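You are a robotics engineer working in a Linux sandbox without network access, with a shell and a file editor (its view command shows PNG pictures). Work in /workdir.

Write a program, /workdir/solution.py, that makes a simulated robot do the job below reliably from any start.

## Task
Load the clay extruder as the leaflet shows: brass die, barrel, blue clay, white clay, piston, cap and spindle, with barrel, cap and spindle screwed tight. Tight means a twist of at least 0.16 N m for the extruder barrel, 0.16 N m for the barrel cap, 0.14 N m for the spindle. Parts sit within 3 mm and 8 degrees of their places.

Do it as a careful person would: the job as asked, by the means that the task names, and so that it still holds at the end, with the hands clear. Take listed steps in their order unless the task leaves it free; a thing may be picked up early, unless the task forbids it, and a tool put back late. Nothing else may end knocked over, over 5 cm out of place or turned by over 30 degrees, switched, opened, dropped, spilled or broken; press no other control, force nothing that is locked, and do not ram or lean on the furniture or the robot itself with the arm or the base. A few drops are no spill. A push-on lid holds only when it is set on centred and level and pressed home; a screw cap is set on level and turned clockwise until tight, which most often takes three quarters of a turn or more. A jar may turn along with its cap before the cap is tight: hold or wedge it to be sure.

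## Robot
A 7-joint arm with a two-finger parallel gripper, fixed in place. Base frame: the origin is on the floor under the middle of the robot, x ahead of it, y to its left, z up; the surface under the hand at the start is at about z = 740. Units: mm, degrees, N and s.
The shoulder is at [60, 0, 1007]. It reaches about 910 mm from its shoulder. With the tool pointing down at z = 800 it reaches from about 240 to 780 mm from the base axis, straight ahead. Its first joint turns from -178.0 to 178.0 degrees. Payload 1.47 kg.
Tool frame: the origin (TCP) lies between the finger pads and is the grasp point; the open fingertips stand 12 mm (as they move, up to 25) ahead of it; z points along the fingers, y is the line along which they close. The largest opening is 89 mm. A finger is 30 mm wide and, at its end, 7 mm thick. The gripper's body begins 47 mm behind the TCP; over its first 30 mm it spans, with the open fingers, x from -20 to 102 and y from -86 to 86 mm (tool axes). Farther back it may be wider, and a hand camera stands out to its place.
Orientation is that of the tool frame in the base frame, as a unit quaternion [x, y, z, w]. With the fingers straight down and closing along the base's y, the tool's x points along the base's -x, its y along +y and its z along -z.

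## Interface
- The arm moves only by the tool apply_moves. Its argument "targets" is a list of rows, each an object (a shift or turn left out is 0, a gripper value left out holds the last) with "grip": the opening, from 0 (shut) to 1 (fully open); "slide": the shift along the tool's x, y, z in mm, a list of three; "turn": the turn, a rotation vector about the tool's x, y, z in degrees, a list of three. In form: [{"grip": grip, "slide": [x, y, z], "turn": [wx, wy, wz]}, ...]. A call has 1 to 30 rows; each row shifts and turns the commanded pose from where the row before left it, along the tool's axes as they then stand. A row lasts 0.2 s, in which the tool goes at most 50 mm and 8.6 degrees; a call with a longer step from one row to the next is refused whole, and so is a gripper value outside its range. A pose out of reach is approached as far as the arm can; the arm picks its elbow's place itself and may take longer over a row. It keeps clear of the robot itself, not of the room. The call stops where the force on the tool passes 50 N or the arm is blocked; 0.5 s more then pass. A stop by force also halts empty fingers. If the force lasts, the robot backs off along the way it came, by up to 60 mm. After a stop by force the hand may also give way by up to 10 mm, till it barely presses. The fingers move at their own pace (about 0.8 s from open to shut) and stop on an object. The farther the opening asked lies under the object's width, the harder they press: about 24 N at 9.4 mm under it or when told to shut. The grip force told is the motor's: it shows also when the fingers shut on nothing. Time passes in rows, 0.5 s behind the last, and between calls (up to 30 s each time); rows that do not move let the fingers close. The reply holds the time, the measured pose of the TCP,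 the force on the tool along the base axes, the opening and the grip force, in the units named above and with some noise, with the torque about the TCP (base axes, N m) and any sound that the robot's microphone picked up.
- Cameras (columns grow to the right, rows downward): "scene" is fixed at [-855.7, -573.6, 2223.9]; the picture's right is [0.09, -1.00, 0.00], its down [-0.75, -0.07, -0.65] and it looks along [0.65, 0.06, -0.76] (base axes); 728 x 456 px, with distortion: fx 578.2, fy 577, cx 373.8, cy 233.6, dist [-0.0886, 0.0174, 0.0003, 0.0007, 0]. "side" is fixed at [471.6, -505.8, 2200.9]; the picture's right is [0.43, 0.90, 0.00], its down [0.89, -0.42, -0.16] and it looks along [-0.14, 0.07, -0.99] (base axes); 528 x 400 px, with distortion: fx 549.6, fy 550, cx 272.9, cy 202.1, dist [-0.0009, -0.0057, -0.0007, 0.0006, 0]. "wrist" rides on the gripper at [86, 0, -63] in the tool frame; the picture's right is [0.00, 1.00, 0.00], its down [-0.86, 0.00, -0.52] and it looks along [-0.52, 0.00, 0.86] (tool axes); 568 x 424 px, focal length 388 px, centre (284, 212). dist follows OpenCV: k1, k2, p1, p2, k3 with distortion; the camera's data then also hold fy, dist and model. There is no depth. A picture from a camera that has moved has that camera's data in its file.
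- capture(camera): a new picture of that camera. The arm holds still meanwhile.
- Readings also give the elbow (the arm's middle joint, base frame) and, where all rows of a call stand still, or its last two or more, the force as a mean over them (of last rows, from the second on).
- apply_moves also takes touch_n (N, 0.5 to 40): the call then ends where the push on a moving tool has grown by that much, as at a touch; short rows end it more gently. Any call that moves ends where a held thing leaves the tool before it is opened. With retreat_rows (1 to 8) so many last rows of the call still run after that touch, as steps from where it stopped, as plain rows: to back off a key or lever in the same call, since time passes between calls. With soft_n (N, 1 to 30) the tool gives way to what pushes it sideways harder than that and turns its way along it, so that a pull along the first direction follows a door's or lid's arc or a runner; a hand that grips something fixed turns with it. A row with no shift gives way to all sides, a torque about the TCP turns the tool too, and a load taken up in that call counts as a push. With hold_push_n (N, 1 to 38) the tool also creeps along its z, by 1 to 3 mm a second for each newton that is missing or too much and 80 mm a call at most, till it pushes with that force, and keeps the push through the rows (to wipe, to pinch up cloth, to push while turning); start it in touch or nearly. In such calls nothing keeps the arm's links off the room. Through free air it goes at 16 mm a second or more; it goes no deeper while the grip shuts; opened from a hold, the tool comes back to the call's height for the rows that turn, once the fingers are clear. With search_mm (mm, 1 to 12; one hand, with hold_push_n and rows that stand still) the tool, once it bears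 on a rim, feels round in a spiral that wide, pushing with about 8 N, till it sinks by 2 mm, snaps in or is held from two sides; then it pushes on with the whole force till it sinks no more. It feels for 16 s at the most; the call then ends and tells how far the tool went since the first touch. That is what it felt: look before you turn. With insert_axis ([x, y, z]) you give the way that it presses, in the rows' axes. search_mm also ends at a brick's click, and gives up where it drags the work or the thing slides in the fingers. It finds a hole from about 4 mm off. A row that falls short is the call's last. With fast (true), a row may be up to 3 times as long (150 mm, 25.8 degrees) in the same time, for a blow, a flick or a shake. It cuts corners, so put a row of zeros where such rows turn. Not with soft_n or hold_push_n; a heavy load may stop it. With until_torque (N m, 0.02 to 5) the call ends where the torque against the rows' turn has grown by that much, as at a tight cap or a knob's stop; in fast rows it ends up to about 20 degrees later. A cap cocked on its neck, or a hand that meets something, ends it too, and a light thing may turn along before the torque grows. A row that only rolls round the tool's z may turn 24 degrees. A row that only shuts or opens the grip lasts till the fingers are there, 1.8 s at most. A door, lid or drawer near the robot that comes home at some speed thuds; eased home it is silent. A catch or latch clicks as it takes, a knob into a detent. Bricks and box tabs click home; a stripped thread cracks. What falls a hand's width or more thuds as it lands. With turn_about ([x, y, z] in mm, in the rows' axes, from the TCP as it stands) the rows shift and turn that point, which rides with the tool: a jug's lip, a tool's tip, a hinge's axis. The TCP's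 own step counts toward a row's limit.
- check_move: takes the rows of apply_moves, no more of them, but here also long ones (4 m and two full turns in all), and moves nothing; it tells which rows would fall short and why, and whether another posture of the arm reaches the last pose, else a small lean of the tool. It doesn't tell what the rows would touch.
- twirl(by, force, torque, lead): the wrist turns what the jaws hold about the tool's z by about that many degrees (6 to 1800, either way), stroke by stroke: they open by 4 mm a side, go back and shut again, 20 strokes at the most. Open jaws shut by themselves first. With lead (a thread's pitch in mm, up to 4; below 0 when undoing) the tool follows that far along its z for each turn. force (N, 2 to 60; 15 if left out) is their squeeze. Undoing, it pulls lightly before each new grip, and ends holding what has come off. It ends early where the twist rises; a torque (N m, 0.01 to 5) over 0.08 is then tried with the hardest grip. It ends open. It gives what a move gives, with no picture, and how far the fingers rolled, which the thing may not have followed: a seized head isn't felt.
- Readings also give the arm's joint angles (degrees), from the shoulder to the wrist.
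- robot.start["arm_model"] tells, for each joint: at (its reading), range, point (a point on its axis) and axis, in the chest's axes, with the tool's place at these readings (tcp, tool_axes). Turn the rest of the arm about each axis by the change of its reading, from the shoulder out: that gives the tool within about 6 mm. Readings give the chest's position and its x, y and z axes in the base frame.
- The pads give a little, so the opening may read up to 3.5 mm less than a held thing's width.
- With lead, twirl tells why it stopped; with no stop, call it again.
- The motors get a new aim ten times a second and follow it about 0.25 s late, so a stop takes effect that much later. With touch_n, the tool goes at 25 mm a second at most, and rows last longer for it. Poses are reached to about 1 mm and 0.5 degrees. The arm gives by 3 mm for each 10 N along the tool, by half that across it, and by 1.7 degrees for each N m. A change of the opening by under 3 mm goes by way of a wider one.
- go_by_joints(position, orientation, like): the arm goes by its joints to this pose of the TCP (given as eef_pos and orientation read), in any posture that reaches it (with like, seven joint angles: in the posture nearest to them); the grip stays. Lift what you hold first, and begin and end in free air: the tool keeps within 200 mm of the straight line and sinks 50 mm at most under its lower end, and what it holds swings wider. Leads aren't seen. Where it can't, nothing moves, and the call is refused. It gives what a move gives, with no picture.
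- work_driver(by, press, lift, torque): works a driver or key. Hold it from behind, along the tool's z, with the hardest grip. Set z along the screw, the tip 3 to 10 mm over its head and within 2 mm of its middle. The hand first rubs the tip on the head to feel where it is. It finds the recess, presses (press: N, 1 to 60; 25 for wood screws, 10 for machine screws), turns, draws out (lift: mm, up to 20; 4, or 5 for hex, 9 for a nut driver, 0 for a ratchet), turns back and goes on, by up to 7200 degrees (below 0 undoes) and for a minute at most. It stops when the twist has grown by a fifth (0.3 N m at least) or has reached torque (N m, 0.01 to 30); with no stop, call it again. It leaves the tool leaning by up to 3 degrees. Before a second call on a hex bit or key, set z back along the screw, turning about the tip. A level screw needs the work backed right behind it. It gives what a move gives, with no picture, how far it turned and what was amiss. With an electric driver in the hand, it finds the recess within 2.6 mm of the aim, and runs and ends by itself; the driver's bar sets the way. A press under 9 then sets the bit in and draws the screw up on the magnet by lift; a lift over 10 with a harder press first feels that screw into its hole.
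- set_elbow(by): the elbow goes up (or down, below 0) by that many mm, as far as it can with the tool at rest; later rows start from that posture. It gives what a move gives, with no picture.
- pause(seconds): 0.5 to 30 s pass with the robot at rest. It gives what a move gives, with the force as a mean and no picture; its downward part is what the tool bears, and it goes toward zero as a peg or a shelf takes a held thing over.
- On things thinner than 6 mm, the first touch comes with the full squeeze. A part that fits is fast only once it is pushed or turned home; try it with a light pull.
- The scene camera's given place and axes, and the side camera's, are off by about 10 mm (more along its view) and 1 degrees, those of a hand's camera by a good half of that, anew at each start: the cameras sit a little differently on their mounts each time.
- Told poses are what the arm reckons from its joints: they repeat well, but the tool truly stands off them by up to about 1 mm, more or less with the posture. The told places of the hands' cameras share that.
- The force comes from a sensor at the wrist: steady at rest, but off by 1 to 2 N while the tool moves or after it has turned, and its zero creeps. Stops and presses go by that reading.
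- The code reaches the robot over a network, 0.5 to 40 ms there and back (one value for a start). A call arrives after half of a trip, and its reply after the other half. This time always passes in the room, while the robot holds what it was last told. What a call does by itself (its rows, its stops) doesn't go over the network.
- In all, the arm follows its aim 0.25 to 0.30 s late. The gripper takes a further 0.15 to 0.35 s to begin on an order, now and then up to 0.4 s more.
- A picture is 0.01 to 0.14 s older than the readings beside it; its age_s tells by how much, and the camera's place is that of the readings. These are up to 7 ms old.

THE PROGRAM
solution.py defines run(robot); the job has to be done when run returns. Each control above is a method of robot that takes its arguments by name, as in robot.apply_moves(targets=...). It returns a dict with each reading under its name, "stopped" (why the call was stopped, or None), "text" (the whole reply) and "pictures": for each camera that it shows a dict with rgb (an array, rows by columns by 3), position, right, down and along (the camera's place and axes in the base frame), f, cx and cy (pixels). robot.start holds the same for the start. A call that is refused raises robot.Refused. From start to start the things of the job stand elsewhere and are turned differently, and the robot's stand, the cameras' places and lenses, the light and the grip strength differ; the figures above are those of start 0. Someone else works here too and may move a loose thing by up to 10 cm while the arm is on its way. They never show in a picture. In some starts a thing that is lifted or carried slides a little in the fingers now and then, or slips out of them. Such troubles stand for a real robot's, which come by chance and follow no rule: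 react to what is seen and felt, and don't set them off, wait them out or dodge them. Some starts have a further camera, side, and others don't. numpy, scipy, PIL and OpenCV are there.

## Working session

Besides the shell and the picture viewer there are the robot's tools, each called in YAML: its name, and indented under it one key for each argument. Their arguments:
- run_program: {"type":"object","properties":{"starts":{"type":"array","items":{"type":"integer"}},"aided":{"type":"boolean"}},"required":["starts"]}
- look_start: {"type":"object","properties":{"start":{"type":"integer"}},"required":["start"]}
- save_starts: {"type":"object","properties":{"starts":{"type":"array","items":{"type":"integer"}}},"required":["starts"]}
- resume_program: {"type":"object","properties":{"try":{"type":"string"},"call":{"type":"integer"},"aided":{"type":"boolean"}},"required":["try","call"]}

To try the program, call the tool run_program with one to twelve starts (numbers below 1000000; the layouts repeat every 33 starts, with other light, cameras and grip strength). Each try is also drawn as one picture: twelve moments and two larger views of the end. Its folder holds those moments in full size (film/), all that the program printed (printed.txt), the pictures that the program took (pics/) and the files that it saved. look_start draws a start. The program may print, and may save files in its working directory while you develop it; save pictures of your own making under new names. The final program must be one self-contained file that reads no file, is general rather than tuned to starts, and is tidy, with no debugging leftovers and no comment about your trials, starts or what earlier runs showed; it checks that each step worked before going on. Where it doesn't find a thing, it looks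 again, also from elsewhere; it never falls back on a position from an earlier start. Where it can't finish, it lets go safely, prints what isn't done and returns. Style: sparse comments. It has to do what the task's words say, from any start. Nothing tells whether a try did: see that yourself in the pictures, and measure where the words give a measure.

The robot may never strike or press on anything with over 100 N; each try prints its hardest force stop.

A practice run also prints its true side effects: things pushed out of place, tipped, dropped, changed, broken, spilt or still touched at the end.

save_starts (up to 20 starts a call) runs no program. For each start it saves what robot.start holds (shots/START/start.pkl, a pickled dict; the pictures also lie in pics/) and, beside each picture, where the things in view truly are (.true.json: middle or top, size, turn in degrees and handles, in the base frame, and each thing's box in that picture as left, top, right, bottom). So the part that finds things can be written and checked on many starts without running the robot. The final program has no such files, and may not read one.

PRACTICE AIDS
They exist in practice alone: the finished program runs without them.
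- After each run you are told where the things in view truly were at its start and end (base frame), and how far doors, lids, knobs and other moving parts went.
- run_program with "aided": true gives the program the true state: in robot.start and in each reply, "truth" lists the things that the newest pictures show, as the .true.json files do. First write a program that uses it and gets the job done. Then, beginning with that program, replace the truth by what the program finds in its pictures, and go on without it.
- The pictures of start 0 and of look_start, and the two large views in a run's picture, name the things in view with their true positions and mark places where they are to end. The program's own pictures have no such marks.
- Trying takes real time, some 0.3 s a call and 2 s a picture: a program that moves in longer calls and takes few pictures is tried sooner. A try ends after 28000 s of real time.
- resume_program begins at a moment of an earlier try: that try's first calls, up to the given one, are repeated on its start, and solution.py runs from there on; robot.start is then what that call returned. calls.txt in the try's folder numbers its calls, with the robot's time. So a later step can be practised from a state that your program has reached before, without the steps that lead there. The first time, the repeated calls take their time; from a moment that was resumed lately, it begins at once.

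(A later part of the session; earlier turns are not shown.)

```bash
cd /workdir && sed -n 360,720p src/f_job.py; cat dev/dbg.py dev/slip.py dev/mk.sh dev/lg.sh dev/h.py dev/t24.py dev/pk.py
```

```text
                insertion = next(self.insertions(hold), None) if key[1] else None
                after[key] = insertion[0] if insertion else 5
            for R in attitudes:
                p = part.foot - R @ hold.foot
                poses = [(p - back * R[:, 2], R) for back in (70, 45, 25, 10, 0)] + [(p + 30 * UP, R)]
                for play, extra in ((16, 0), (8, 1.2)):
                    total = cost + after[key] + extra + abs(wrap(angles(R)[0] - azimuth(p))) / 300
                    total += sum(5 for failed in self.failed if np.trace(failed.T @ R) > 2.75)
                    groups.setdefault(hold.width + play, []).append((total, poses, hold, hold.width + play))
        return merge(*[self.room.best(options, hand_points(opening), [part]) for opening, options in groups.items()],
                     key=lambda option: option[0])

    def reach_in(self, p, R):
        """Brings the open fingers along their length to a grasp."""
        arm = self.arm
        near = p - min(45, (p - arm.p) @ R[:, 2]) * R[:, 2]
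        arm.follow([(near, R)] * 2 + [(p + t * (near - p), R) for t in (0.5, 0.25, 0.1, 0)], touch_n=6)
        if np.linalg.norm(arm.p - p) > 3:
            self.failed.append(R)
            arm.shift(arm.p - 50 * R[:, 2])
            raise Trouble('the fingers met something')

    def pick(self, part):
        arm = self.arm
        for _ in range(4):
            expected, axis = part.foot, part.axis
            grasps = self.grasps(part)
            best = next(grasps, None)
            if best is None:
                raise Trouble('there is no room to grasp it')
            _, poses, hold, opening = self.go_to_first(chain([best], grasps), 'there is no way to it', best[3])
            log('plan', part.name, '%.1f' % _, angles(poses[0][1]).round(), 'theta %.0f' % hold.tilt, opening)  #D
            if abs(arm.gap - opening) > 3:
                arm.grip(opening)
            if self.confirm(part):
                break
            self.search(part, expected)
        else:
            raise Trouble('it does not stay where it was seen')
        R = poses[0][1]
        if part.lies():
            R = attitude(*(angles(R) + [np.clip(wrap(bearing(part.axis) - bearing(axis)), -7, 7), 0, 0]))
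        self.reach_in(part.foot - R @ hold.foot, R)
        arm.grip(0)
        self.hold = hold.moved((arm.R.T @ (part.point(hold.height) - arm.p) - hold.point) * [1, 0, 1])
        self.check_grip()
        dbg_hold(self)  #D
        if self.hold.fit_to_insert():
            self.see_offset()
        self.must(arm.shift(arm.p + 30 * UP, step=10))
        self.check_grip()

    def holds(self):
        return self.hold is not None and -7 < self.arm.gap - self.hold.width < 3

    def check_grip(self):
        if not self.holds():
            raise Trouble('it is not in the fingers')

    def release(self):
        arm = self.arm
        arm.grip(arm.gap + 16)
        self.hold = None
        self.must(arm.shift(arm.p - 60 * arm.R[:, 2], step=15))

    def put_down(self):
        """Sets the held part on a free spot: upright if the hold allows that, else lying with its foot outward."""
        arm, room, hold, part = self.arm, self.room, self.hold, self.hold.part
        upright = part is not self.spindle and -42 < hold.tilt < 65
        tilt = hold.tilt if upright else hold.tilt - 90 * np.sign(hold.tilt)
        spots = room.table.world([(x, y, 20) for x in np.arange(80, room.depth - 150, 40) for y in np.arange(-400, 401, 40)])
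        hands = spots + 110 * (UP - square_to(spots - SHOULDER, UP))
        options = []
        for place, space in zip(spots, room.gaps(np.array([spots, hands]), [part])[1:].min((0, 1))):
            radius = np.linalg.norm((place - SHOULDER)[:2])
            for turn in range(-150, 151, 30) if space > 50 and 380 < radius < 680 else ():
                R = attitude(azimuth(place) + turn, tilt)
                p = level(place - R @ hold.point, TABLE + 8 - (hold.points() @ R[2]).min())
                astray = turn if upright else wrap(bearing(-R @ hold.axis) - azimuth(place))
                cost = abs(astray) / 60 + abs(radius - 520) / 150 + np.linalg.norm(p - arm.p) / 500 - min(space, 130) / 30
                options.append((cost, [(p + 25 * UP, R), (p, R), (p - 60 * R[:, 2], R)]))
        _, poses = self.go_to_first(room.best(options, hold.points(), [part]), 'there is no place to put it down')
        self.check_grip()
        arm.shift(poses[1][0] - 14 * UP, step=2.5, touch_n=3)
        part.foot, part.axis = self.held_foot(), arm.R @ hold.axis
        log('put down', part.name, part.foot, part.axis)  #D
        self.release()
        if upright:
            part.foot, part.axis = level(part.foot, TABLE), UP
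        else:
            self.search(part, part.point(part.waist))

    # Putting in

    def fit_hold(self, hold, shifts, blur):
        """For each shift in the tool frame, how well a new picture shows the part there."""
        p, R = self.arm.p, self.arm.R
        return hold.part.shape.score([self.look()], p + R @ hold.foot, R @ hold.axis, shifts @ R.T, blur, R @ hold.tips)

    def see_offset(self):
        """Measures where the fingers have closed on a part that still rests on its support."""
        arm, hold = self.arm, self.hold
        if hold.part is self.spindle:
            seen, score = fit_spindle(self.look(), arm.p, arm.R, hold, np.arange(-18, 19), np.arange(-24, 25, 8))
            self.hold = seen if score > 0.15 else hold
            # The table gives the knob's height better than the picture gives its distance.
            ray = unit(hold.point - CAMERA)
            miss = (hold.point - self.hold.point) @ hold.across / (ray @ hold.across)
            self.bias = miss * ray * (abs(miss) < 10 and abs(self.hold.tilt - hold.tilt) < 4)
            self.hold = self.hold.moved(self.bias)
            log('see_offset spindle', '%.2f' % score, self.hold.point - hold.point, 'turn %.1f roll %.1f/%.1f' % (self.hold.tilt - hold.tilt, self.hold.roll, hold.roll), self.bias)  #D
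        else:
            steps = np.array([(a, b) for a in np.arange(-15, 15.1, 0.2) for b in np.arange(-1.2, 1.3, 0.3)])
            shifts = steps @ [unit(np.cross(SIDE, arm.R[2])), SIDE]
            scores = self.fit_hold(hold, shifts, 0.7) - np.minimum(0.006 * steps[:, 0] ** 2, 0.1)
            log('see_offset', hold.part.name, shifts[scores.argmax()], '%.2f' % scores.max())  #D
            self.hold = hold.moved(shifts[scores.argmax()] * [1, 0, 1])
        self.grasped = self.hold
        dbg_hold(self)  #D

    def see_slide(self):
        """Measures how the part has slid in the fingers since it was grasped."""
        arm, hold = self.arm, self.grasped
        if hold.part is self.spindle:
            seen, score = fit_spindle(self.look(), arm.p, arm.R, hold, np.arange(-36, 37), [0])
            log('see_swing', '%.2f' % score, seen.point + self.bias - hold.point, 'turn %.1f' % (seen.tilt - hold.tilt))  #D
            if score < 0.15:
                raise Trouble('it is not to be seen in the fingers')
            self.hold = seen.moved(self.bias)
        else:
            steps = np.array([(a, b) for a in np.arange(-3, 36, 0.25) for b in (-0.6, 0, 0.6, 1.2)])
            scores = self.fit_hold(hold, steps @ [-hold.axis, SIDE], 2.0) + 0.03 * (steps[:, 0] < 2.5)
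            slide = steps[scores.argmax(), 0]
            log('see_slide', hold.part.name, steps[scores.argmax()], '%.2f' % scores.max(), 'null %.2f' % scores[steps[:, 0] < 2.5].max())  #D
            self.hold = hold.moved(-slide * hold.axis) if slide >= 2.5 else hold
        dbg_hold(self)  #D
        if not self.hold.fit_to_insert():
            raise Trouble('it has slid in the fingers')

    def held_foot(self):
        return self.arm.p + self.arm.R @ self.hold.foot

    def depth(self):
        return TABLE + self.hold.part.mouth - self.held_foot()[2]

    def upright(self):
        return attitude(angles(self.arm.R)[0], self.hold.tilt)

    def hover(self):
        """Brings the held part over the extruder and sees how it hangs now."""
        for _ in range(3):
            tilt = self.hold.tilt
            self.go_to_first(self.insertions(self.hold), 'there is no room to put it in')
            self.check_grip()
            self.see_slide()
            if abs(self.hold.tilt - tilt) < 6:
                return
        raise Trouble('it keeps swinging in the fingers')

    def feel_foot(self, top):
        """Measures how far the foot hangs down by setting it on the extruder's top, beside the opening."""
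        arm, R = self.arm, self.upright()
        beside = self.over(top) + 8.5 * R[:, 1] - R @ self.hold.foot
        if not arm.shift(beside + 9 * UP, R, step=8, touch_n=4):
            arm.shift(beside - 6 * UP, R, step=1.5, touch_n=2)
        self.check_grip()
        if self.hold.part is self.spindle:
            self.see_slide()
        correction = (TABLE + top - self.held_foot()[2]) * self.hold.axis
        log('felt', self.hold.part.name, '%.1f' % (correction @ self.hold.axis), bool(arm.reply['stopped']))  #D
        if arm.reply['stopped']:
            self.hold, self.bias = self.hold.moved(correction), self.bias + correction
        dbg_hold(self)  #D
        self.must(arm.shift(arm.p + 5 * UP, R))

    def lower(self, start):
        """Lowers the held part into the opening, feeling round for it if need be; True if it is in."""
        arm, part, R = self.arm, self.hold.part, self.upright()
        rim = self.over(part.mouth) - R @ self.hold.foot
        above = rim + (start - part.mouth) * UP
        if not arm.shift(above, R, step=8, touch_n=6):
            arm.settle(above, R)
        dbg_hold(self)  #D
        wanted = part.entry if part.pitch else min(part.entry, self.hold.protrusion())
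        arm.shift(rim - (wanted + 6) * UP, R, step=2, touch_n=4)
        log('touch', part.name, 'depth %.1f of %.1f' % (self.depth(), wanted))  #D
        dbg_hold(self)  #D
        enough, before = wanted - (2 if part.pitch else 4), -np.inf
        while self.holds() and before + 1.5 < self.depth() < enough:
            before = self.depth()
            arm.read(self.robot.apply_moves(targets=[{}] * 5, hold_push_n=7, search_mm=4, insert_axis=(-arm.R[2]).tolist()))
            log('searched', part.name, 'depth %.1f' % self.depth())  #D
            dbg_hold(self)  #D
        self.check_grip()
        return self.depth() >= enough

    def peck(self):
        """Taps the spindle's tip down till it drops into the cap. Dragging it would swing it in the fingers."""
        arm, hold, mouth, R = self.arm, self.hold, self.over(self.spindle.mouth), self.upright()
        spots = lattice(7, 0.3) @ [np.cross(R[:, 1], UP), R[:, 1]]
        odds = np.exp(-(spots ** 2).sum(1) / 14 - (spots @ R[:, 1]) ** 2 / 6)
        for _ in range(36):
            p = mouth + spots[odds.argmax()] - R @ hold.foot
            touched = arm.shift(p + 3.5 * UP, R, step=3, touch_n=2) or arm.shift(p - 6.5 * UP, R, step=1.5, touch_n=2)
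            if touched and 0.8 < self.depth() < 3:
                touched = arm.shift(level(arm.p, p[2] - 7), R, step=1, touch_n=3)
            self.check_grip()
            depth, miss = self.depth(), level(self.held_foot() - mouth, 0)
            self.see_slide()
            slid = np.linalg.norm(self.hold.foot - hold.foot) > 2
            log('peck', spots[odds.argmax()], miss, 'depth %.1f' % depth, 'slid' * int(slid))  #D
            if slid:
                return False
            self.hold = hold
            if touched and 2.6 < depth < 6:
                return True
            odds *= 1 - (0.98 if depth < 0.8 else 0.4) * np.exp(-np.linalg.norm(spots - miss, axis=1) ** 4 / 1.5)
            self.must(arm.shift(arm.p + (depth + 3.5) * UP, step=4))
        return False

    def insert(self, part):
        top = part.mouth + (self.die.shape.length - self.die.entry if part is self.barrel else 0)
        for _ in range(3):
            self.hover()
            if part.pitch:
                self.feel_foot(top)
            if self.peck() if part is self.spindle else self.lower(top + (5 if part.pitch else 9)):
                part.foot, part.axis = self.over(part.mouth - min(self.depth(), part.entry)), UP
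                return
            self.must(self.arm.shift(self.arm.p + 30 * UP, step=8))
        raise Trouble('it does not go in')

    def take_from_above(self, part, height, play):
        """Sets the open fingers round a part on the extruder's axis, with their tips at that height on it."""
        hold = Hold(part, 0, height, (0, 0, fingertip(part.width)))
        options = []
        for turn in range(-90, 91, 15):
            R = attitude(azimuth(self.boss) + turn)
            p = part.foot - R @ hold.foot
            options.append((abs(turn) / 200, [(p + 60 * UP, R), (p + 20 * UP, R)]))
        opening = part.width + play
        _, poses = self.go_to_first(self.room.best(options, hand_points(opening), [part]), 'it is out of reach', opening)
        R = poses[0][1]
        self.reach_in(part.foot - R @ hold.foot, R)
        self.arm.settle(part.foot - R @ hold.foot, R)
        return hold

    def screw(self, part):
        arm = self.arm
        if self.hold and (abs(self.hold.tilt) > 3 or abs(self.hold.foot[0]) > 2.5 or self.hold.protrusion() > part.hold + 4):
            self.release()
        if self.hold is None:
            self.take_from_above(part, part.hold - (8 if part is self.spindle else 0), 18)
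        self.hold, start = None, arm.p[2]
        for _ in range(5):
            stopped = arm.read(self.robot.twirl(by=1800, torque=part.torque, lead=part.pitch))
            log('twirl', arm.reply['fingers rolled'], arm.reply['strokes'], 'down %.1f' % (start - arm.p[2]), stopped)  #D
            if stopped:
                break
        part.foot = part.foot + (arm.p[2] - start) * UP
        self.must(arm.shift(arm.p + 60 * UP, step=15))
        if 'twist' not in (stopped or ''):
            raise Trouble('it does not get tight')

    def unscrew(self, part):
        hold = self.take_from_above(part, part.hold, 18)
        self.arm.read(self.robot.twirl(by=-1200, lead=-part.pitch))
        log('untwirl', self.arm.reply['text'][-300:])  #D
        self.arm.grip(0)
        self.hold = hold

    def check_seat(self, part):
        for turn in (0, 80):
            seen = self.see_mounted(part, turn)
            if seen and part.foot[2] < TABLE + part.seat + 5:
                return
        if seen and part.pitch and part is not self.spindle:
            self.unscrew(part)
        raise Trouble('it sits too high' if seen else 'it is not to be seen on the extruder')

    def entered(self, part):
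        """Whether the part stands in its opening or at the start of its thread."""
        return (np.linalg.norm((part.foot - self.boss)[:2]) < 3 and part.axis[2] > 0.9
                and part.foot[2] < TABLE + part.mouth + (4 if part is self.spindle else -2.5))

    def bring(self, part):
        """Takes the part in a hold in which it can be put in, laying it down in between if need be."""
        for _ in range(4):
            self.pick(part)
            if self.hold.fit_to_insert() and next(self.insertions(self.hold), None):
                return
            self.put_down()
        raise Trouble('it cannot be held so that it goes in')

    def load(self, part):
        near, self.failed = None, []
        for _ in range(7):
            try:
                if self.holds():
                    self.must(self.arm.shift(self.arm.p + 25 * UP, step=8))
                    self.put_down()
                if part.foot is None:
                    self.search(part, near)
                if not self.entered(part):
                    self.bring(part)
                    self.insert(part)
                if part.pitch:
                    self.screw(part)
                elif self.hold:
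                    self.release()
                self.check_seat(part)
                part.foot = self.over(part.seat)
                self.loaded.append(part)
                dbg_part(part)  #D
                return
            except (Trouble, self.robot.Refused) as trouble:
                failure = trouble
                log('TROUBLE', part.name, trouble)  #D
                if self.hold and not self.holds():
                    near, part.foot = self.held_foot(), None
                    self.release()
                elif not self.hold and part.foot is not None:
                    near, part.foot = part.foot, None
        raise Trouble(failure)

    def withdraw(self):
        """Sets down whatever is held and takes the hand clear."""
        for step in (self.put_down, self.go_home) if self.holds() else (self.go_home,):
            try:
                step()
            except (Trouble, self.robot.Refused) as trouble:
                print(f'While withdrawing: {trouble}')


def run(robot):
    job = Job(robot)
    try:
        job.prepare()
        for part in job.parts:
            job.load(part)
    except (Trouble, robot.Refused) as trouble:
        left = [part.name for part in job.parts if part not in job.loaded]
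        print(f'Not done: {", ".join(left)}. Stopped at the {left[0]}: {trouble}')
    if job.room:
        job.withdraw()

import pickle, time
np.set_printoptions(suppress=True, precision=1, linewidth=250)
DBG = {'truth': {}, 'n': 0, 'pics': [], 'calls': 0}
TNAME = {'barrel': 'extruder barrel', 'blue clay': 'blue clay slug', 'white clay': 'white clay slug', 'cap': 'barrel cap'}
LEN = {'brass die': 24, 'barrel': 105, 'blue clay': 27, 'white clay': 27, 'piston': 22, 'cap': 30, 'spindle': 88}
def log(*a):
    with open('log.txt', 'a') as f: f.write(' '.join(map(str, a)).replace('array', '').replace('np.float64', '') + '\n')
def dbg_reply(arm, rep):
    DBG['calls'] += 1
    extra = [k for k in rep if 'short' in k or 'reach' in k or 'sound' in k or 'heard' in k or 'went' in k]
    log('   . #%d t%.0f' % (DBG['calls'] - 1, rep['clock']), arm.p, angles(arm.R), 'F', np.array(rep['ft_force']), 'gap', arm.gap, 'j', np.round(rep['joint angles']).astype(int), ('STOP ' + rep['stopped'][:110]) if rep['stopped'] else '', {k: rep[k] for k in extra} or '', 'OUTOFREACH' if 'out of reach' in rep['text'] else '')
    for t in rep.get('truth', []): DBG['truth'][t['name']] = t
def dbg_picture(arm, rep):
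    DBG['calls'] += 1
    for t in rep.get('truth', []): DBG['truth'][t['name']] = t
    DBG['n'] += 1
    log('   . #%d picture %d' % (DBG['calls'] - 1, DBG['n']))
    pic = dict(rep['pictures']['wrist']); pic['rgb'] = cv2.imencode('.png', pic['rgb'])[1]
    with open('pics.pkl', 'ab') as f: pickle.dump(dict(n=DBG['n'], pic=pic, truth=rep.get('truth'), p=arm.p, R=arm.R, gap=arm.gap, mount=DBG['job'].mount.copy(), boss=DBG['job'].boss, hold=DBG['job'].hold and (DBG['job'].hold.part.name, DBG['job'].hold.tilt, DBG['job'].hold.height, DBG['job'].hold.point)), f)
def dbg_truth(part):
    return DBG['truth'].get(TNAME.get(part.name, part.name))
def dbg_part(part):
    t = dbg_truth(part)
    if t: log('  TRUE', part.name, t['centre'], 'tilt', t['tilt'], 'yaw', t['yaw'], 'err', part.point(LEN[part.name] / 2) - t['centre'], '%.1f' % wrap(bearing(part.axis) + 90 - t['yaw']) if abs(part.axis[2]) < .5 else '')
def dbg_hold(job):
    if not DBG['truth']: return
    rep = job.robot.capture(camera='wrist'); DBG['calls'] += 1
    for t in rep.get('truth', []): DBG['truth'][t['name']] = t
    h = job.hold; t = dbg_truth(h.part); c = job.arm.p + job.arm.R @ (h.foot + h.axis * LEN[h.part.name] / 2)
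    log('  HOLD', h.part.name, t['centre'], 'tilt', t['tilt'], 'mine %.1f' % np.degrees(np.arccos(np.clip((job.arm.R @ h.axis)[2], -1, 1))), 'err(tool)', job.arm.R.T @ (c - t['centre']), 'off axis', (np.array(t['centre']) - job.boss)[:2])
def dbg_room(job):
    r = job.room; L = DBG['truth'].get('leaflet')
    log('room', r.stand.yaw, r.table.yaw, r.table.local(job.boss), r.depth, 'easel', r.easel and (r.table.local(r.easel.origin), r.easel.yaw), (r.easel.world([96.5, 0, 0]) - L['centre'])[:2] if L and r.easel else '', 'rack', r.rack and (r.rack.origin, r.rack.yaw), DBG['truth'].get('die rack', {}).get('centre'))
_init = Job.__init__
def _new(self, robot):
    DBG['job'] = self; _init(self, robot)
Job.__init__ = _new
# simulated slips: each listed part leaves the fingers once while it is carried
_follow = Arm.carry
def _slip(self, poses, opening=None, **options):
    job = DBG['job']; h = job.hold; done = DBG.setdefault('slipped', [])
    rng = DBG.setdefault('rng', np.random.default_rng(int(abs(self.p[0] * 100))))
    if h and len(poses) > 5 and not options and h.part not in done and job.holds():
        done.append(h.part); k = int(rng.integers(1, len(poses) - 2))
        rows, (p, R) = [], self.aim
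        for i, (q, S) in enumerate(poses[:k + 2]):
            rows.append({'slide': (R.T @ (q - p)).tolist(), 'turn': Rot.from_matrix(R.T @ S).as_rotvec(degrees=True).tolist()})
            if i >= k - 1: rows[-1]['grip'] = min(1, (h.width + 20) / OPEN)
            p, R = q, S
        self.read(self.robot.apply_moves(targets=rows[:30])); log('SLIP', h.part.name, 'at', poses[k][0], 'row', k, 'of', len(poses)); self.grip(0)
        return 'the held thing left the tool'
    return _follow(self, poses, opening, **options)
Arm.carry = _slip
#!/bin/bash
cd /workdir
if [ "$1" = final ]; then cat src/[a-z]_*.py | grep -v '#D$' > solution.py; else cat src/[a-z]_*.py dev/dbg.py > solution.py; fi
python3 -m py_compile solution.py && wc -l solution.py
#!/bin/bash
# usage: lg.sh run [pattern]
for d in $(ls -d /workdir/runs/$1_start* | sort -t t -k3 -n); do echo "== $(basename $d) $(grep '^   \. #.* t[0-9]' $d/log.txt | tail -1 | awk '{print $2,$3}')"; grep -v '^   \. ' $d/log.txt | sed -n '/^calibrated/,$p' | grep -E "${2:-.}" | cut -c1-${3:-170}; done
import glob,pickle,sys,os,time
for f in sorted(glob.glob('/workdir/src/[a-f]_*.py')): exec(compile(open(f).read(),f,'exec'))
np.set_printoptions(suppress=True,precision=2,linewidth=200)
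def survey(d):
    saved,boss=pickle.load(open(d+'/survey.pkl','rb')); mount=np.zeros(6)
    V=[View(r['pictures']['wrist'],mount) for t,r in saved]
    if not os.path.exists(d+'/cal.npy'):
        b,n=calibrate(V,mount,boss); np.save(d+'/cal.npy',np.append(mount,b))
    x=np.load(d+'/cal.npy'); mount[:]=x[:6]
    for v in V: v.update()
    T={t['name']:t for _,r in saved for t in r['truth']}
    return V,x[6:],T
def dirs(pat='015'): return sorted(glob.glob('/workdir/runs/%s_start*'%pat),key=lambda d:int(d.split('start')[1]))
def wrist(f,mount,gap=OPEN): return View(pickle.load(open(f,"rb"))["pictures"]["wrist"],mount,gap)
M0=np.array([7.5,4.8,-3.3,0.1,0.27,0.0])
sys.path.insert(0,'/workdir/dev'); import pk
def runviews(d):
    P=pk.load(d); mount=P[max(P)]['mount'].copy()
    for r in P.values(): r['view']=View(r['pic'],mount,np.inf if r['hold'] else r['gap'])
    return P,P[max(P)]['boss']
def log(*a): print(*a)
def dbg_part(*a): pass
dbg_room=dbg_hold=dbg_reply=dbg_part
exec(open('/workdir/dev/drops.py').read())
LEN={'brass die': 24, 'barrel': 105, 'blue clay': 27, 'white clay': 27, 'piston': 22, 'cap': 30, 'spindle': 88}
def setup(D):
    m=re.search(r'room (\S+) (\S+) \[\s*(\S+)\s+(\S+).*?\] (\S+) easel \(\(\[(.*?)\]\), \((.*?)\)\).*rack \(\(\[(.*?)\]\), \((.*?)\)\)',D['txt'])
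    b=D['boss']; st=Frame(b,float(m[1])); tb=Frame(b-float(m[3])*heading(float(m[2])),float(m[2]))
    job=Job.__new__(Job); job.parts=make_parts(); job.die, job.barrel, job.spindle = job.parts[0], job.parts[1], job.parts[-1]; job.boss=b; job.loaded=[]
    job.room=Room(st,tb,564,job.parts); job.room.easel=Frame(tb.world(eval(m[6])),float(m[7])); job.room.rack=Frame(np.array(eval(m[8])),float(m[9]))
    return job
if sys.argv[0].endswith('t24.py'):
  for D in drops():
    if len(sys.argv)>1 and D['part'] not in sys.argv[1:]: continue
    job=setup(D); V=[D['P'][n]['view'] for n in D['pics']]; part=[p for p in job.parts if p.name==D['part']][0]
    out=[]; log=lambda *a: out.append(a); t0=time.time()
    ok=job.find(part,V,part.rests,D['near'])
    e=part.point(LEN[part.name]/2)-D['c'] if ok else None
    print(D['run'][9:],D['part'],D['tilt'],'|',ok and ('err',e.round(1).tolist(),'tilt %.0f'%np.degrees(np.arccos(part.axis[2]))),[(s,t,int(np.linalg.norm((f-D['c'])[:2]))) for s,t,f in out[0][2]],'%.0fs'%(time.time()-t0))
import pickle, cv2, numpy as np
def load(d):
    out=[]
    with open(f'/workdir/runs/{d}/pics.pkl','rb') as f:
        while True:
            try: r=pickle.load(f)
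            except EOFError: break
            r['pic']['rgb']=cv2.imdecode(r['pic']['rgb'],1); out.append(r)
    return {r['n']:r for r in out}
def sheet(ims,cols=3,scale=1.0,name='/workdir/pics/v.png'):
    ims=[cv2.resize(np.clip(i,0,255).astype(np.uint8),None,fx=scale,fy=scale,interpolation=cv2.INTER_AREA if scale<1 else cv2.INTER_CUBIC) for i in ims]
    h=max(i.shape[0] for i in ims); w=max(i.shape[1] for i in ims)
    rows=(len(ims)+cols-1)//cols; S=np.zeros((rows*h,cols*w,3),np.uint8)
    for k,i in enumerate(ims): S[k//cols*h:k//cols*h+i.shape[0],k%cols*w:k%cols*w+i.shape[1]]=i
    cv2.imwrite(name,S[...,::-1])
if __name__=='__main__':
    import sys
    cols,scale=int(sys.argv[1]),float(sys.argv[2]); ims=[]
    for a in sys.argv[3:]:
        d,ns=a.split(':'); P=load(d)
        ims+=[P[int(n)]['pic']['rgb'] for n in ns.split(',')]
    sheet(ims,cols,scale)
```

```bash
cd /workdir && dev/lg.sh 025 'TROUBLE|confirm|plan|find|SLIP|put down|TRUE' 200 | head -150
```

```text
== 025_start13 #660 t1057
plan brass die 2.3 [-116.   -0.    0.] theta 0 52
confirm brass die 0.38 [ 1.2 -0.8  0. ]
  TRUE brass die [577.0, -375.0, 774.0] tilt 0 yaw -117.0 err [-1.6  0.1  0. ] 
SLIP brass die at [ 513.  -423.6  904.7] row 3 of 11
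TROUBLE brass die the held thing left the tool
find brass die [(0.44, 180, ([ 458. , -379.4,  752. ])), (0.29, 0, ([ 459.5, -378.9,  752. ])), (0.28, 55, ([ 415.5, -304. ,  753.4])), (0.26, 55, ([ 456.4, -376.8,  753.4]))]
  TRUE brass die [459.0, -380.0, 752.0] tilt 180 yaw 169.0 err [-1.   0.6  0. ] 
find brass die [(0.37, 180, ([ 458. , -379.6,  752. ])), (0.16, 0, ([ 459.8, -382.4,  752. ])), (0.14, 55, ([ 458.8, -386.3,  753.4])), (0.11, 90, ([ 459.3, -380.7,  758. ]))]
  TRUE brass die [459.0, -380.0, 752.0] tilt 180 yaw 169.0 err [-1.   0.4  0. ] 
plan brass die 10.1 [ 66. -30.   0.] theta 150 52
confirm brass die 0.33 [0.1 1.  0. ]
  TRUE brass die [459.0, -380.0, 752.0] tilt 180 yaw 169.0 err [-1.   1.4  0. ] 
put down brass die [ 527.8 -185.7  764.4] [0.3 0.9 0. ]
find brass die [(0.27, 55, ([ 412.9, -306.2,  753.4])), (0.22, 55, ([ 530.3, -160.7,  753.4])), (0.21, 90, ([ 531.6, -158.9,  758. ])), (0.19, 55, ([ 432.6, -291. ,  789.4]))]
  TRUE brass die [528.0, -173.0, 758.0] tilt 90 yaw 160.0 err [-115.1 -133.2   -4.6] 
find brass die [(0.17, 55, ([ 419.4, -312.2,  753.4])), (0.1, 90, ([ 418.7, -305.3,  758. ])), (0.03, 55, ([ 376.5, -317. ,  789.4])), (0.02, 55, ([ 397.5, -322.5,  789.4]))]
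find brass die [(0.22, 55, ([ 530.3, -160.7,  753.4])), (0.21, 90, ([ 531.6, -158.9,  758. ])), (0.16, 55, ([ 431.5, -289.3,  789.4])), (0.16, 55, ([ 420.1, -321.9,  753.4]))]
  TRUE brass die [528.0, -173.0, 758.0] tilt 90 yaw 160.0 err [ 2.3 12.3 -4.6] 
find brass die [(0.34, 90, ([ 526.6, -172.3,  758. ])), (0.16, 55, ([ 534.3, -172.1,  753.4])), (0.02, 55, ([ 535.4, -153.2,  789.4])), (0.02, 55, ([ 544.6, -178.7,  789.4]))]
  TRUE brass die [528.0, -173.0, 758.0] tilt 90 yaw 160.0 err [-1.4  0.7  0. ] 1.4
plan brass die 6.0 [ 71. -30.   0.] theta 60 52
confirm brass die 0.40 [-1.   1.7  0. ]
  TRUE brass die [528.0, -173.0, 758.0] tilt 90 yaw 160.0 err [-1.4  2.   0. ] -3.7
put down brass die [ 533.  -172.1  740.2] [0. 0. 1.]
plan brass die 0.7 [-20.  -0.   0.] theta 0 52
confirm brass die 0.38 [-1.5 -1.2  0. ]
  TRUE brass die [534.0, -173.0, 752.0] tilt 0 yaw -11.0 err [-2.5 -0.2  0. ] 
  TRUE brass die [307.0, -513.0, 812.0] tilt 0 yaw -84.0 err [-0.7  1.2  0. ] 
plan barrel 0.5 [-100.   -0.    0.] theta 0 57
confirm barrel 0.29 [-0.1 -0.4  0. ]
  TRUE barrel [322.0, -457.0, 792.0] tilt 0 yaw 47.0 err [-1.9  0.1  0.5] 
SLIP barrel at [ 286.7 -411.7  957.4] row 3 of 11
TROUBLE barrel the held thing left the tool
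find barrel [(0.32, 0, ([ 288.8, -405.9,  792.2])), (0.15, 180, ([ 287.8, -397.5,  792.2])), (0.14, 93, ([  81.9, -253.5,  763.8])), (0.09, 93, ([ 127.1, -383.6,  763.8]))]
  TRUE barrel [290.0, -407.0, 792.0] tilt 0 yaw 46.0 err [-1.2  1.1  0.5] 
find barrel [(0.36, 0, ([ 288.8, -406.1,  792.2])), (0.12, 180, ([ 286.9, -413.5,  792.2])), (0.08, 93, ([ 324.4, -401.3,  763.8])), (0.08, 93, ([ 334.1, -398.8,  763.8]))]
  TRUE barrel [290.0, -407.0, 792.0] tilt 0 yaw 46.0 err [-1.2  0.9  0.5] 
plan barrel 0.2 [-61.  -0.   0.] theta 0 57
confirm barrel 0.38 [ 0.  -0.1  0. ]
  TRUE barrel [290.0, -407.0, 792.0] tilt 0 yaw 46.0 err [-1.2  0.8  0.5] 
  TRUE barrel [308.0, -513.0, 853.0] tilt 0 yaw 42.0 err [-1.7  1.2 -0.5] 
plan blue clay 1.0 [-49.  -0.   0.] theta 0 47
confirm blue clay 0.50 [ 0.3 -0.9  0. ]
  TRUE blue clay [363.0, -350.0, 753.0] tilt 0 yaw -125.0 err [-1.6  0.5  0.5] 
SLIP blue clay at [ 336.7 -447.4  980.3] row 6 of 9
TROUBLE blue clay the held thing left the tool
find blue clay [(0.43, 0, ([ 322. , -467.6,  753.5])), (0.2, 90, ([ 321.1, -467.6,  755.7])), (0.11, 90, ([ 185.1, -280.1,  755.7])), (0.07, 90, ([ 170.5, -350.2,  755.7]))]
  TRUE blue clay [323.0, -469.0, 753.0] tilt 180 yaw -39.0 err [-1.   1.4  0.5] 
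find blue clay [(0.02, 90, ([ 314.8, -480. ,  755.7])), (0.02, 90, ([ 308.8, -440.8,  755.7])), (0.01, 90, ([ 289.2, -462.9,  755.7]))]
find blue clay [(0.11, 90, ([ 185.1, -280.1,  755.7])), (0.08, 90, ([ 235.9, -225.3,  755.7])), (0.07, 90, ([ 170.5, -350.2,  755.7])), (0.07, 0, ([ 187.5, -278.6,  753.5]))]
find piston [(0.46, 0, ([ 415.3, -309.5,  751. ])), (0.08, 0, ([  228.6, -1064.6,   751. ])), (0.01, 0, ([ -43.3, -973.3,  751. ])), (0.0, 0, ([  -20.8, -1003.1,   751. ]))]
  TRUE piston [417.0, -311.0, 751.0] tilt 0 yaw 21.0 err [-1.7  1.5  0. ] 
find white clay [(0.54, 0, ([  80.1, -539.4,  753.5])), (0.14, 0, ([ 873.2, -226. ,  753.5])), (0.12, 0, ([ 788. , -350. ,  753.5])), (0.08, 0, ([  147.3, -1133.3,   753.5]))]
  TRUE white clay [82.0, -540.0, 753.0] tilt 0 yaw -40.0 err [-1.9  0.6  0.5] 
find cap [(0.42, 0, ([ 220.1, -494.8,  754.7])), (0.11, 0, ([ 265.1, -234.8,  754.7])), (0.09, 0, ([ 324.2, -176.1,  754.7])), (0.07, 0, ([ 252.2, -261.3,  754.7]))]
  TRUE cap [222.0, -495.0, 755.0] tilt 0 yaw -118.0 err [-1.9  0.2  0. ] 
find spindle [(0.3, 90, ([ 413.5, -509.7,  763. ])), (0.14, 90, ([ 292. , -533.9,  763. ])), (0.14, 90, ([ 339. , -507.9,  763. ])), (0.11, 90, ([ 303.5, -545.3,  763. ]))]
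  TRUE spindle [415.0, -511.0, 763.0] tilt 90 yaw 16.0 err [-1.5  1.4  0. ] 0.0
find blue clay [(0.47, 0, ([ 321.5, -467.6,  753.5])), (0.2, 90, ([ 321.8, -466.6,  755.7])), (0.08, 90, ([   26.5, -1110.5,   755.7])), (0.08, 90, ([  -25.2, -1045.2,   755.7]))]
  TRUE blue clay [323.0, -469.0, 753.0] tilt 180 yaw -39.0 err [-1.5  1.4  0.5] 
find blue clay [(0.02, 90, ([ 316.8, -480.3,  755.7])), (0.02, 90, ([ 307.2, -442.6,  755.7])), (0.02, 90, ([ 290.8, -461. ,  755.7])), (0.01, 90, ([ 360.9, -462.8,  755.7]))]
find blue clay [(0.08, 90, ([   26.5, -1110.5,   755.7])), (0.08, 90, ([  -25.2, -1045.2,   755.7])), (0.07, 0, ([ 325.2, -190.6,  753.5])), (0.06, 0, ([ 247.1, -269.5,  753.5]))]
TROUBLE blue clay it is not to be seen
find blue clay [(0.43, 0, ([ 322. , -467.8,  753.5])), (0.2, 90, ([ 321.5, -467.6,  755.7])), (0.1, 90, ([ 185.1, -281. ,  755.7])), (0.07, 90, ([ 169.7, -350.9,  755.7]))]
  TRUE blue clay [323.0, -469.0, 753.0] tilt 180 yaw -39.0 err [-1.   1.2  0.5] 
find blue clay [(0.03, 90, ([ 315. , -488.3,  755.7])), (0.02, 90, ([ 307.1, -442.7,  755.7])), (0.01, 90, ([ 283.7, -475.2,  755.7])), (0.01, 90, ([ 359.6, -457.5,  755.7]))]
find blue clay [(0.1, 90, ([ 185.1, -281. ,  755.7])), (0.07, 90, ([ 169.7, -350.9,  755.7])), (0.07, 0, ([ 187. , -278.7,  753.5])), (0.06, 90, ([ 262.1, -219. ,  755.7]))]
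find piston [(0.44, 0, ([ 415.1, -310. ,  751. ])), (0.09, 0, ([  227.4, -1065.2,   751. ])), (0.01, 0, ([ -44.5, -972.9,  751. ])), (0.01, 0, ([ -68.5, -948.7,  751. ]))]
  TRUE piston [417.0, -311.0, 751.0] tilt 0 yaw 21.0 err [-1.9  1.   0. ] 
find white clay [(0.53, 0, ([  79.8, -539.6,  753.5])), (0.15, 0, ([ 884.4, -223.2,  753.5])), (0.13, 0, ([ 786.8, -352.1,  753.5])), (0.09, 0, ([  147.2, -1133.2,   753.5]))]
  TRUE white clay [82.0, -540.0, 753.0] tilt 0 yaw -40.0 err [-2.2  0.4  0.5] 
find cap [(0.42, 0, ([ 219.7, -495. ,  754.7])), (0.1, 0, ([ 242.6, -258. ,  754.7])), (0.09, 0, ([ 323.8, -176.3,  754.7])), (0.07, 0, ([ 321.8, -470.9,  754.7]))]
  TRUE cap [222.0, -495.0, 755.0] tilt 0 yaw -118.0 err [-2.3  0.   0. ] 
find spindle [(0.28, 90, ([ 412.9, -509.9,  763. ])), (0.14, 90, ([ 338.5, -509.5,  763. ])), (0.14, 90, ([ 291.5, -534.1,  763. ])), (0.11, 90, ([ 302.9, -545.3,  763. ]))]
  TRUE spindle [415.0, -511.0, 763.0] tilt 90 yaw 16.0 err [-2.1  1.2  0. ] 0.0
find blue clay [(0.47, 0, ([ 321.4, -467.8,  753.5])), (0.19, 90, ([ 321.5, -466.8,  755.7])), (0.08, 90, ([  -28.6, -1038. ,   755.7])), (0.07, 90, ([   25.5, -1108.2,   755.7]))]
  TRUE blue clay [323.0, -469.0, 753.0] tilt 180 yaw -39.0 err [-1.6  1.2  0.5] 
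find blue clay [(0.02, 90, ([ 315.9, -479.8,  755.7])), (0.02, 90, ([ 304.3, -445.5,  755.7])), (0.01, 90, ([ 283.7, -472.6,  755.7])), (0.01, 90, ([ 359.9, -459.2,  755.7]))]
find blue clay [(0.2, 90, ([ 218.8, -276.4,  755.7])), (0.11, 0, ([   97.2, -1143.6,   753.5])), (0.08, 90, ([  -28.6, -1038. ,   755.7])), (0.07, 90, ([   25.5, -1108.2,   755.7]))]
  TRUE blue clay [323.0, -469.0, 753.0] tilt 180 yaw -39.0 err [-104.2  192.6    2.7] -28.3
find blue clay [(0.05, 90, ([ 174. , -265.3,  755.7])), (0.04, 90, ([ 216.8, -232.6,  755.7])), (0.02, 0, ([ 196.5, -283. ,  753.5])), (0.01, 0, ([ 206.3, -276.9,  753.5]))]
find blue clay [(0.11, 0, ([   97.2, -1143.6,   753.5])), (0.08, 90, ([  -28.6, -1038. ,   755.7])), (0.07, 90, ([   25.5, -1108.2,   755.7])), (0.06, 0, ([ 302.8, -214.3,  753.5]))]
TROUBLE blue clay it is not to be seen
find blue clay [(0.44, 0, ([ 322.1, -467.5,  753.5])), (0.21, 90, ([ 321. , -467.6,  755.7])), (0.09, 90, ([ 185.9, -281.9,  755.7])), (0.07, 90, ([ 170.5, -350.2,  755.7]))]
  TRUE blue clay [323.0, -469.0, 753.0] tilt 180 yaw -39.0 err [-0.9  1.5  0.5] 
find blue clay [(0.03, 90, ([ 334.4, -502.8,  755.7])), (0.02, 90, ([ 317.1, -423.6,  755.7])), (0.02, 90, ([ 357. , -447.1,  755.7])), (0.02, 90, ([ 288.8, -484. ,  755.7]))]
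find blue clay [(0.09, 90, ([ 185.9, -281.9,  755.7])), (0.07, 90, ([ 170.5, -350.2,  755.7])), (0.06, 90, ([ 261.5, -218.2,  755.7])), (0.06, 0, ([ 186.8, -278.5,  753.5]))]
find piston [(0.47, 0, ([ 415.1, -309.8,  751. ])), (0.08, 0, ([  228.4, -1065.6,   751. ])), (0.02, 0, ([ -43.7, -972.5,  751. ])), (0.0, 0, ([ -22.9, -995.4,  751. ]))]
  TRUE piston [417.0, -311.0, 751.0] tilt 0 yaw 21.0 err [-1.9  1.2  0. ] 
find white clay [(0.53, 0, ([  79.4, -539.2,  753.5])), (0.16, 0, ([ 884.4, -222.9,  753.5])), (0.16, 0, ([  147.8, -1134.7,   753.5])), (0.12, 0, ([ 787.9, -349.8,  753.5]))]
  TRUE white clay [82.0, -540.0, 753.0] tilt 0 yaw -40.0 err [-2.6  0.8  0.5] 
find cap [(0.42, 0, ([ 219.6, -495. ,  754.7])), (0.11, 0, ([ 265.5, -235.3,  754.7])), (0.09, 0, ([ 324.1, -177.2,  754.7])), (0.08, 0, ([ 249.1, -251.1,  754.7]))]
  TRUE cap [222.0, -495.0, 755.0] tilt 0 yaw -118.0 err [-2.4  0.   0. ] 
find spindle [(0.28, 90, ([ 413. , -509.9,  763. ])), (0.14, 90, ([ 291.7, -534.5,  763. ])), (0.14, 90, ([ 334.9, -513.8,  763. ])), (0.13, 90, ([ 314.6, -558.1,  763. ]))]
  TRUE spindle [415.0, -511.0, 763.0] tilt 90 yaw 16.0 err [-2.   1.2  0. ] 0.0
find blue clay [(0.48, 0, ([ 321.4, -467.9,  753.5])), (0.21, 90, ([ 321.6, -467.7,  755.7])), (0.11, 0, ([ 302.7, -212.2,  753.5])), (0.08, 90, ([  -25.2, -1042. ,   755.7]))]
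  TRUE blue clay [323.0, -469.0, 753.0] tilt 180 yaw -39.0 err [-1.6  1.1  0.5] 
find blue clay [(0.03, 90, ([ 316.4, -488.7,  755.7])), (0.02, 90, ([ 306. , -444.1,  755.7])), (0.01, 90, ([ 288.4, -463.4,  755.7]))]
find blue clay [(0.11, 0, ([ 302.7, -212.2,  753.5])), (0.08, 90, ([  -25.2, -1042. ,   755.7])), (0.07, 90, ([-290.3, -789.3,  755.7])), (0.07, 0, ([ 242.7, -273.3,  753.5]))]
TROUBLE blue clay it is not to be seen
find blue clay [(0.43, 0, ([ 322.1, -467.6,  753.5])), (0.19, 90, ([ 322. , -466.6,  755.7])), (0.09, 90, ([ 184.9, -280.7,  755.7])), (0.07, 90, ([ 170.5, -350.2,  755.7]))]
  TRUE blue clay [323.0, -469.0, 753.0] tilt 180 yaw -39.0 err [-0.9  1.4  0.5] 
find blue clay [(0.03, 90, ([ 333.9, -502.2,  755.7])), (0.03, 90, ([ 318.8, -421.6,  755.7])), (0.02, 90, ([ 289.6, -483.8,  755.7]))]
find blue clay [(0.09, 90, ([ 184.9, -280.7,  755.7])), (0.07, 90, ([ 238.3, -229.4,  755.7])), (0.07, 90, ([ 170.5, -350.2,  755.7])), (0.07, 0, ([ 186.6, -278.5,  753.5]))]
find piston [(0.45, 0, ([ 415.1, -309.5,  751. ])), (0.09, 0, ([  228.1, -1064.8,   751. ])), (0.02, 0, ([-250.6, -754.5,  751. ])), (0.01, 0, ([ -44.4, -974.4,  751. ]))]
  TRUE piston [417.0, -311.0, 751.0] tilt 0 yaw 21.0 err [-1.9  1.5  0. ] 
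find white clay [(0.54, 0, ([  80.3, -539.2,  753.5])), (0.18, 0, ([ 884.4, -223.2,  753.5])), (0.12, 0, ([ 786.8, -352.1,  753.5]))]
  TRUE white clay [82.0, -540.0, 753.0] tilt 0 yaw -40.0 err [-1.7  0.8  0.5] 
find cap [(0.42, 0, ([ 220.3, -494.7,  754.7])), (0.12, 0, ([ 266.7, -233. ,  754.7])), (0.11, 0, ([ 323.6, -176.3,  754.7])), (0.07, 0, ([ 251.7, -261.9,  754.7]))]
  TRUE cap [222.0, -495.0, 755.0] tilt 0 yaw -118.0 err [-1.7  0.3  0. ] 
find spindle [(0.28, 90, ([ 413.3, -509.5,  763. ])), (0.17, 90, ([ 327.7, -495.1,  763. ])), (0.14, 90, ([ 334. , -514.1,  763. ])), (0.13, 90, ([ 292.3, -534.1,  763. ]))]
  TRUE spindle [415.0, -511.0, 763.0] tilt 90 yaw 16.0 err [-1.8  1.5  0. ] 0.0
find blue clay [(0.45, 0, ([ 321.6, -467.5,  753.5])), (0.21, 90, ([ 322.5, -467.2,  755.7])), (0.12, 0, ([   98.1, -1144.6,   753.5])), (0.09, 0, ([ 302.7, -212.8,  753.5]))]
  TRUE blue clay [323.0, -469.0, 753.0] tilt 180 yaw -39.0 err [-1.4  1.5  0.5] 
find blue clay [(0.03, 90, ([ 315.1, -488.7,  755.7])), (0.02, 90, ([ 319. , -419.2,  755.7])), (0.01, 90, ([ 288.2, -462.8,  755.7]))]
find blue clay [(0.12, 0, ([   98.1, -1144.6,   753.5])), (0.09, 90, ([ 357.6, -117.3,  755.7])), (0.09, 0, ([ 302.7, -212.8,  753.5])), (0.09, 0, ([ 398.5, -116.5,  753.5]))]
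TROUBLE blue clay it is not to be seen
find blue clay [(0.43, 0, ([ 322. , -467.9,  753.5])), (0.2, 90, ([ 321.4, -467.3,  755.7])), (0.1, 90, ([ 185.1, -281.7,  755.7])), (0.07, 0, ([ 187. , -278.9,  753.5]))]
  TRUE blue clay [323.0, -469.0, 753.0] tilt 180 yaw -39.0 err [-1.   1.1  0.5] 
find blue clay [(0.03, 90, ([ 334.4, -502.6,  755.7])), (0.02, 90, ([ 317.8, -423. ,  755.7])), (0.01, 90, ([ 290.9, -460.9,  755.7]))]
find blue clay [(0.1, 90, ([ 185.1, -281.7,  755.7])), (0.07, 0, ([ 187. , -278.9,  753.5])), (0.05, 90, ([ 274.6, -246.7,  755.7])), (0.05, 90, ([ 166.5, -345.8,  755.7]))]
find piston [(0.47, 0, ([ 415.3, -309.8,  751. ])), (0.08, 0, ([  229.1, -1065.1,   751. ])), (0.02, 0, ([ -44.3, -972.3,  751. ])), (0.01, 0, ([-253.7, -755.8,  751. ]))]
  TRUE piston [417.0, -311.0, 751.0] tilt 0 yaw 21.0 err [-1.7  1.2  0. ] 
find white clay [(0.53, 0, ([  80.5, -539. ,  753.5])), (0.12, 0, ([ 788.1, -349.6,  753.5])), (0.1, 0, ([ 397.6, -912.3,  753.5])), (0.09, 0, ([ 272.1, -242.3,  753.5]))]
  TRUE white clay [82.0, -540.0, 753.0] tilt 0 yaw -40.0 err [-1.5  1.   0.5] 
find cap [(0.42, 0, ([ 220.3, -494.5,  754.7])), (0.09, 0, ([ 323.8, -177. ,  754.7])), (0.08, 0, ([ 322.9, -470.4,  754.7])), (0.07, 0, ([ 252. , -262.8,  754.7]))]
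  TRUE cap [222.0, -495.0, 755.0] tilt 0 yaw -118.0 err [-1.7  0.5  0. ] 
find spindle [(0.27, 90, ([ 412.8, -509.7,  763. ])), (0.15, 90, ([ 337.1, -511.1,  763. ])), (0.14, 90, ([ 292.8, -535. ,  763. ])), (0.1, 90, ([ 378.7, -555.3,  763. ]))]
  TRUE spindle [415.0, -511.0, 763.0] tilt 90 yaw 16.0 err [-2.2  1.4  0. ] 0.6
find blue clay [(0.46, 0, ([ 321.5, -468. ,  753.5])), (0.21, 90, ([ 321.5, -467.2,  755.7])), (0.1, 0, ([ 302.5, -213.2,  753.5])), (0.08, 90, ([-292.9, -785.7,  755.7]))]
  TRUE blue clay [323.0, -469.0, 753.0] tilt 180 yaw -39.0 err [-1.5  1.   0.5] 
find blue clay [(0.03, 90, ([ 315.1, -487.6,  755.7])), (0.02, 90, ([ 319.8, -419.2,  755.7])), (0.01, 90, ([ 293.7, -459. ,  755.7]))]
find blue clay [(0.1, 0, ([ 302.5, -213.2,  753.5])), (0.08, 90, ([-292.9, -785.7,  755.7])), (0.08, 90, ([  -26.7, -1038.9,   755.7])), (0.08, 90, ([   26.1, -1109.5,   755.7]))]
TROUBLE blue clay it is not to be seen
find blue clay [(0.44, 0, ([ 322.1, -467.6,  753.5])), (0.2, 90, ([ 321.7, -467.6,  755.7])), (0.11, 90, ([ 178.5, -257.2,  755.7])), (0.07, 90, ([ 170. , -350.5,  755.7]))]
  TRUE blue clay [323.0, -469.0, 753.0] tilt 180 yaw -39.0 err [-0.9  1.4  0.5] 
find blue clay [(0.03, 90, ([ 333. , -500.7,  755.7])), (0.02, 90, ([ 317.2, -424.6,  755.7])), (0.02, 90, ([ 289.6, -484. ,  755.7])), (0.02, 90, ([ 288.5, -483.5,  755.7]))]
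find blue clay [(0.11, 90, ([ 178.5, -257.2,  755.7])), (0.07, 90, ([ 170. , -350.5,  755.7])), (0.06, 0, ([ 187.6, -279.3,  753.5])), (0.05, 90, ([ 274.9, -244.7,  755.7]))]
find piston [(0.45, 0, ([ 414.7, -310.2,  751. ])), (0.08, 0, ([  228.2, -1065.6,   751. ])), (0.01, 0, ([ -45.1, -972.5,  751. ])), (0.01, 0, ([-249.6, -744.1,  751. ]))]
  TRUE piston [417.0, -311.0, 751.0] tilt 0 yaw 21.0 err [-2.3  0.8  0. ] 
find white clay [(0.53, 0, ([  80.1, -539.4,  753.5])), (0.16, 0, ([  147.2, -1132.6,   753.5])), (0.15, 0, ([  226.9, -1063.8,   753.5])), (0.12, 0, ([ 788.4, -349.9,  753.5]))]
  TRUE white clay [82.0, -540.0, 753.0] tilt 0 yaw -40.0 err [-1.9  0.6  0.5] 
find cap [(0.42, 0, ([ 219.9, -494.8,  754.7])), (0.11, 0, ([ 265.5, -233.3,  754.7])), (0.1, 0, ([ 323.1, -176.7,  754.7])), (0.09, 0, ([ 252.4, -251.6,  754.7]))]
  TRUE cap [222.0, -495.0, 755.0] tilt 0 yaw -118.0 err [-2.1  0.2  0. ] 
find spindle [(0.27, 90, ([ 412.7, -509.8,  763. ])), (0.15, 90, ([ 336.3, -511.2,  763. ])), (0.14, 90, ([ 292. , -534.2,  763. ])), (0.11, 90, ([ 302.4, -545.3,  763. ]))]
  TRUE spindle [415.0, -511.0, 763.0] tilt 90 yaw 16.0 err [-2.3  1.3  0. ] -0.1
find blue clay [(0.46, 0, ([ 320.9, -468.1,  753.5])), (0.2, 90, ([ 321.5, -466.5,  755.7])), (0.09, 0, ([ 302.2, -213.8,  753.5])), (0.08, 90, ([  -25.8, -1040.6,   755.7]))]
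  TRUE blue clay [323.0, -469.0, 753.0] tilt 180 yaw -39.0 err [-2.1  0.9  0.5] 
find blue clay [(0.02, 90, ([ 320.6, -420.2,  755.7])), (0.02, 90, ([ 318.6, -474.9,  755.7])), (0.01, 90, ([ 289.7, -461. ,  755.7])), (0.01, 90, ([ 361.2, -461.9,  755.7]))]
```

```bash
cd /workdir && grep -n -E 'picture|^find blue|SLIP blue' runs/025_start13/log.txt | sed -n '/SLIP blue/,$p' | head -14 | cut -c1-90
```

```text
344:SLIP blue clay at [ 336.7 -447.4  980.3] row 6 of 9
351:   . #275 picture 59
356:   . #279 picture 60
359:   . #282 picture 61
362:   . #285 picture 62
363:find blue clay [(0.43, 0, ([ 322. , -467.6,  753.5])), (0.2, 90, ([ 321.1, -467.6,  75
369:   . #290 picture 63
371:   . #292 picture 64
375:   . #296 picture 65
376:find blue clay [(0.02, 90, ([ 314.8, -480. ,  755.7])), (0.02, 90, ([ 308.8, -440.8,  
377:find blue clay [(0.11, 90, ([ 185.1, -280.1,  755.7])), (0.08, 90, ([ 235.9, -225.3,  
381:   . #300 picture 66
383:   . #302 picture 67
385:   . #304 picture 68
```

```bash
cd /workdir && python3 dev/pk.py 3 0.7 025_start13:60,61,62,63,64,65
```

```text
(no output)
```

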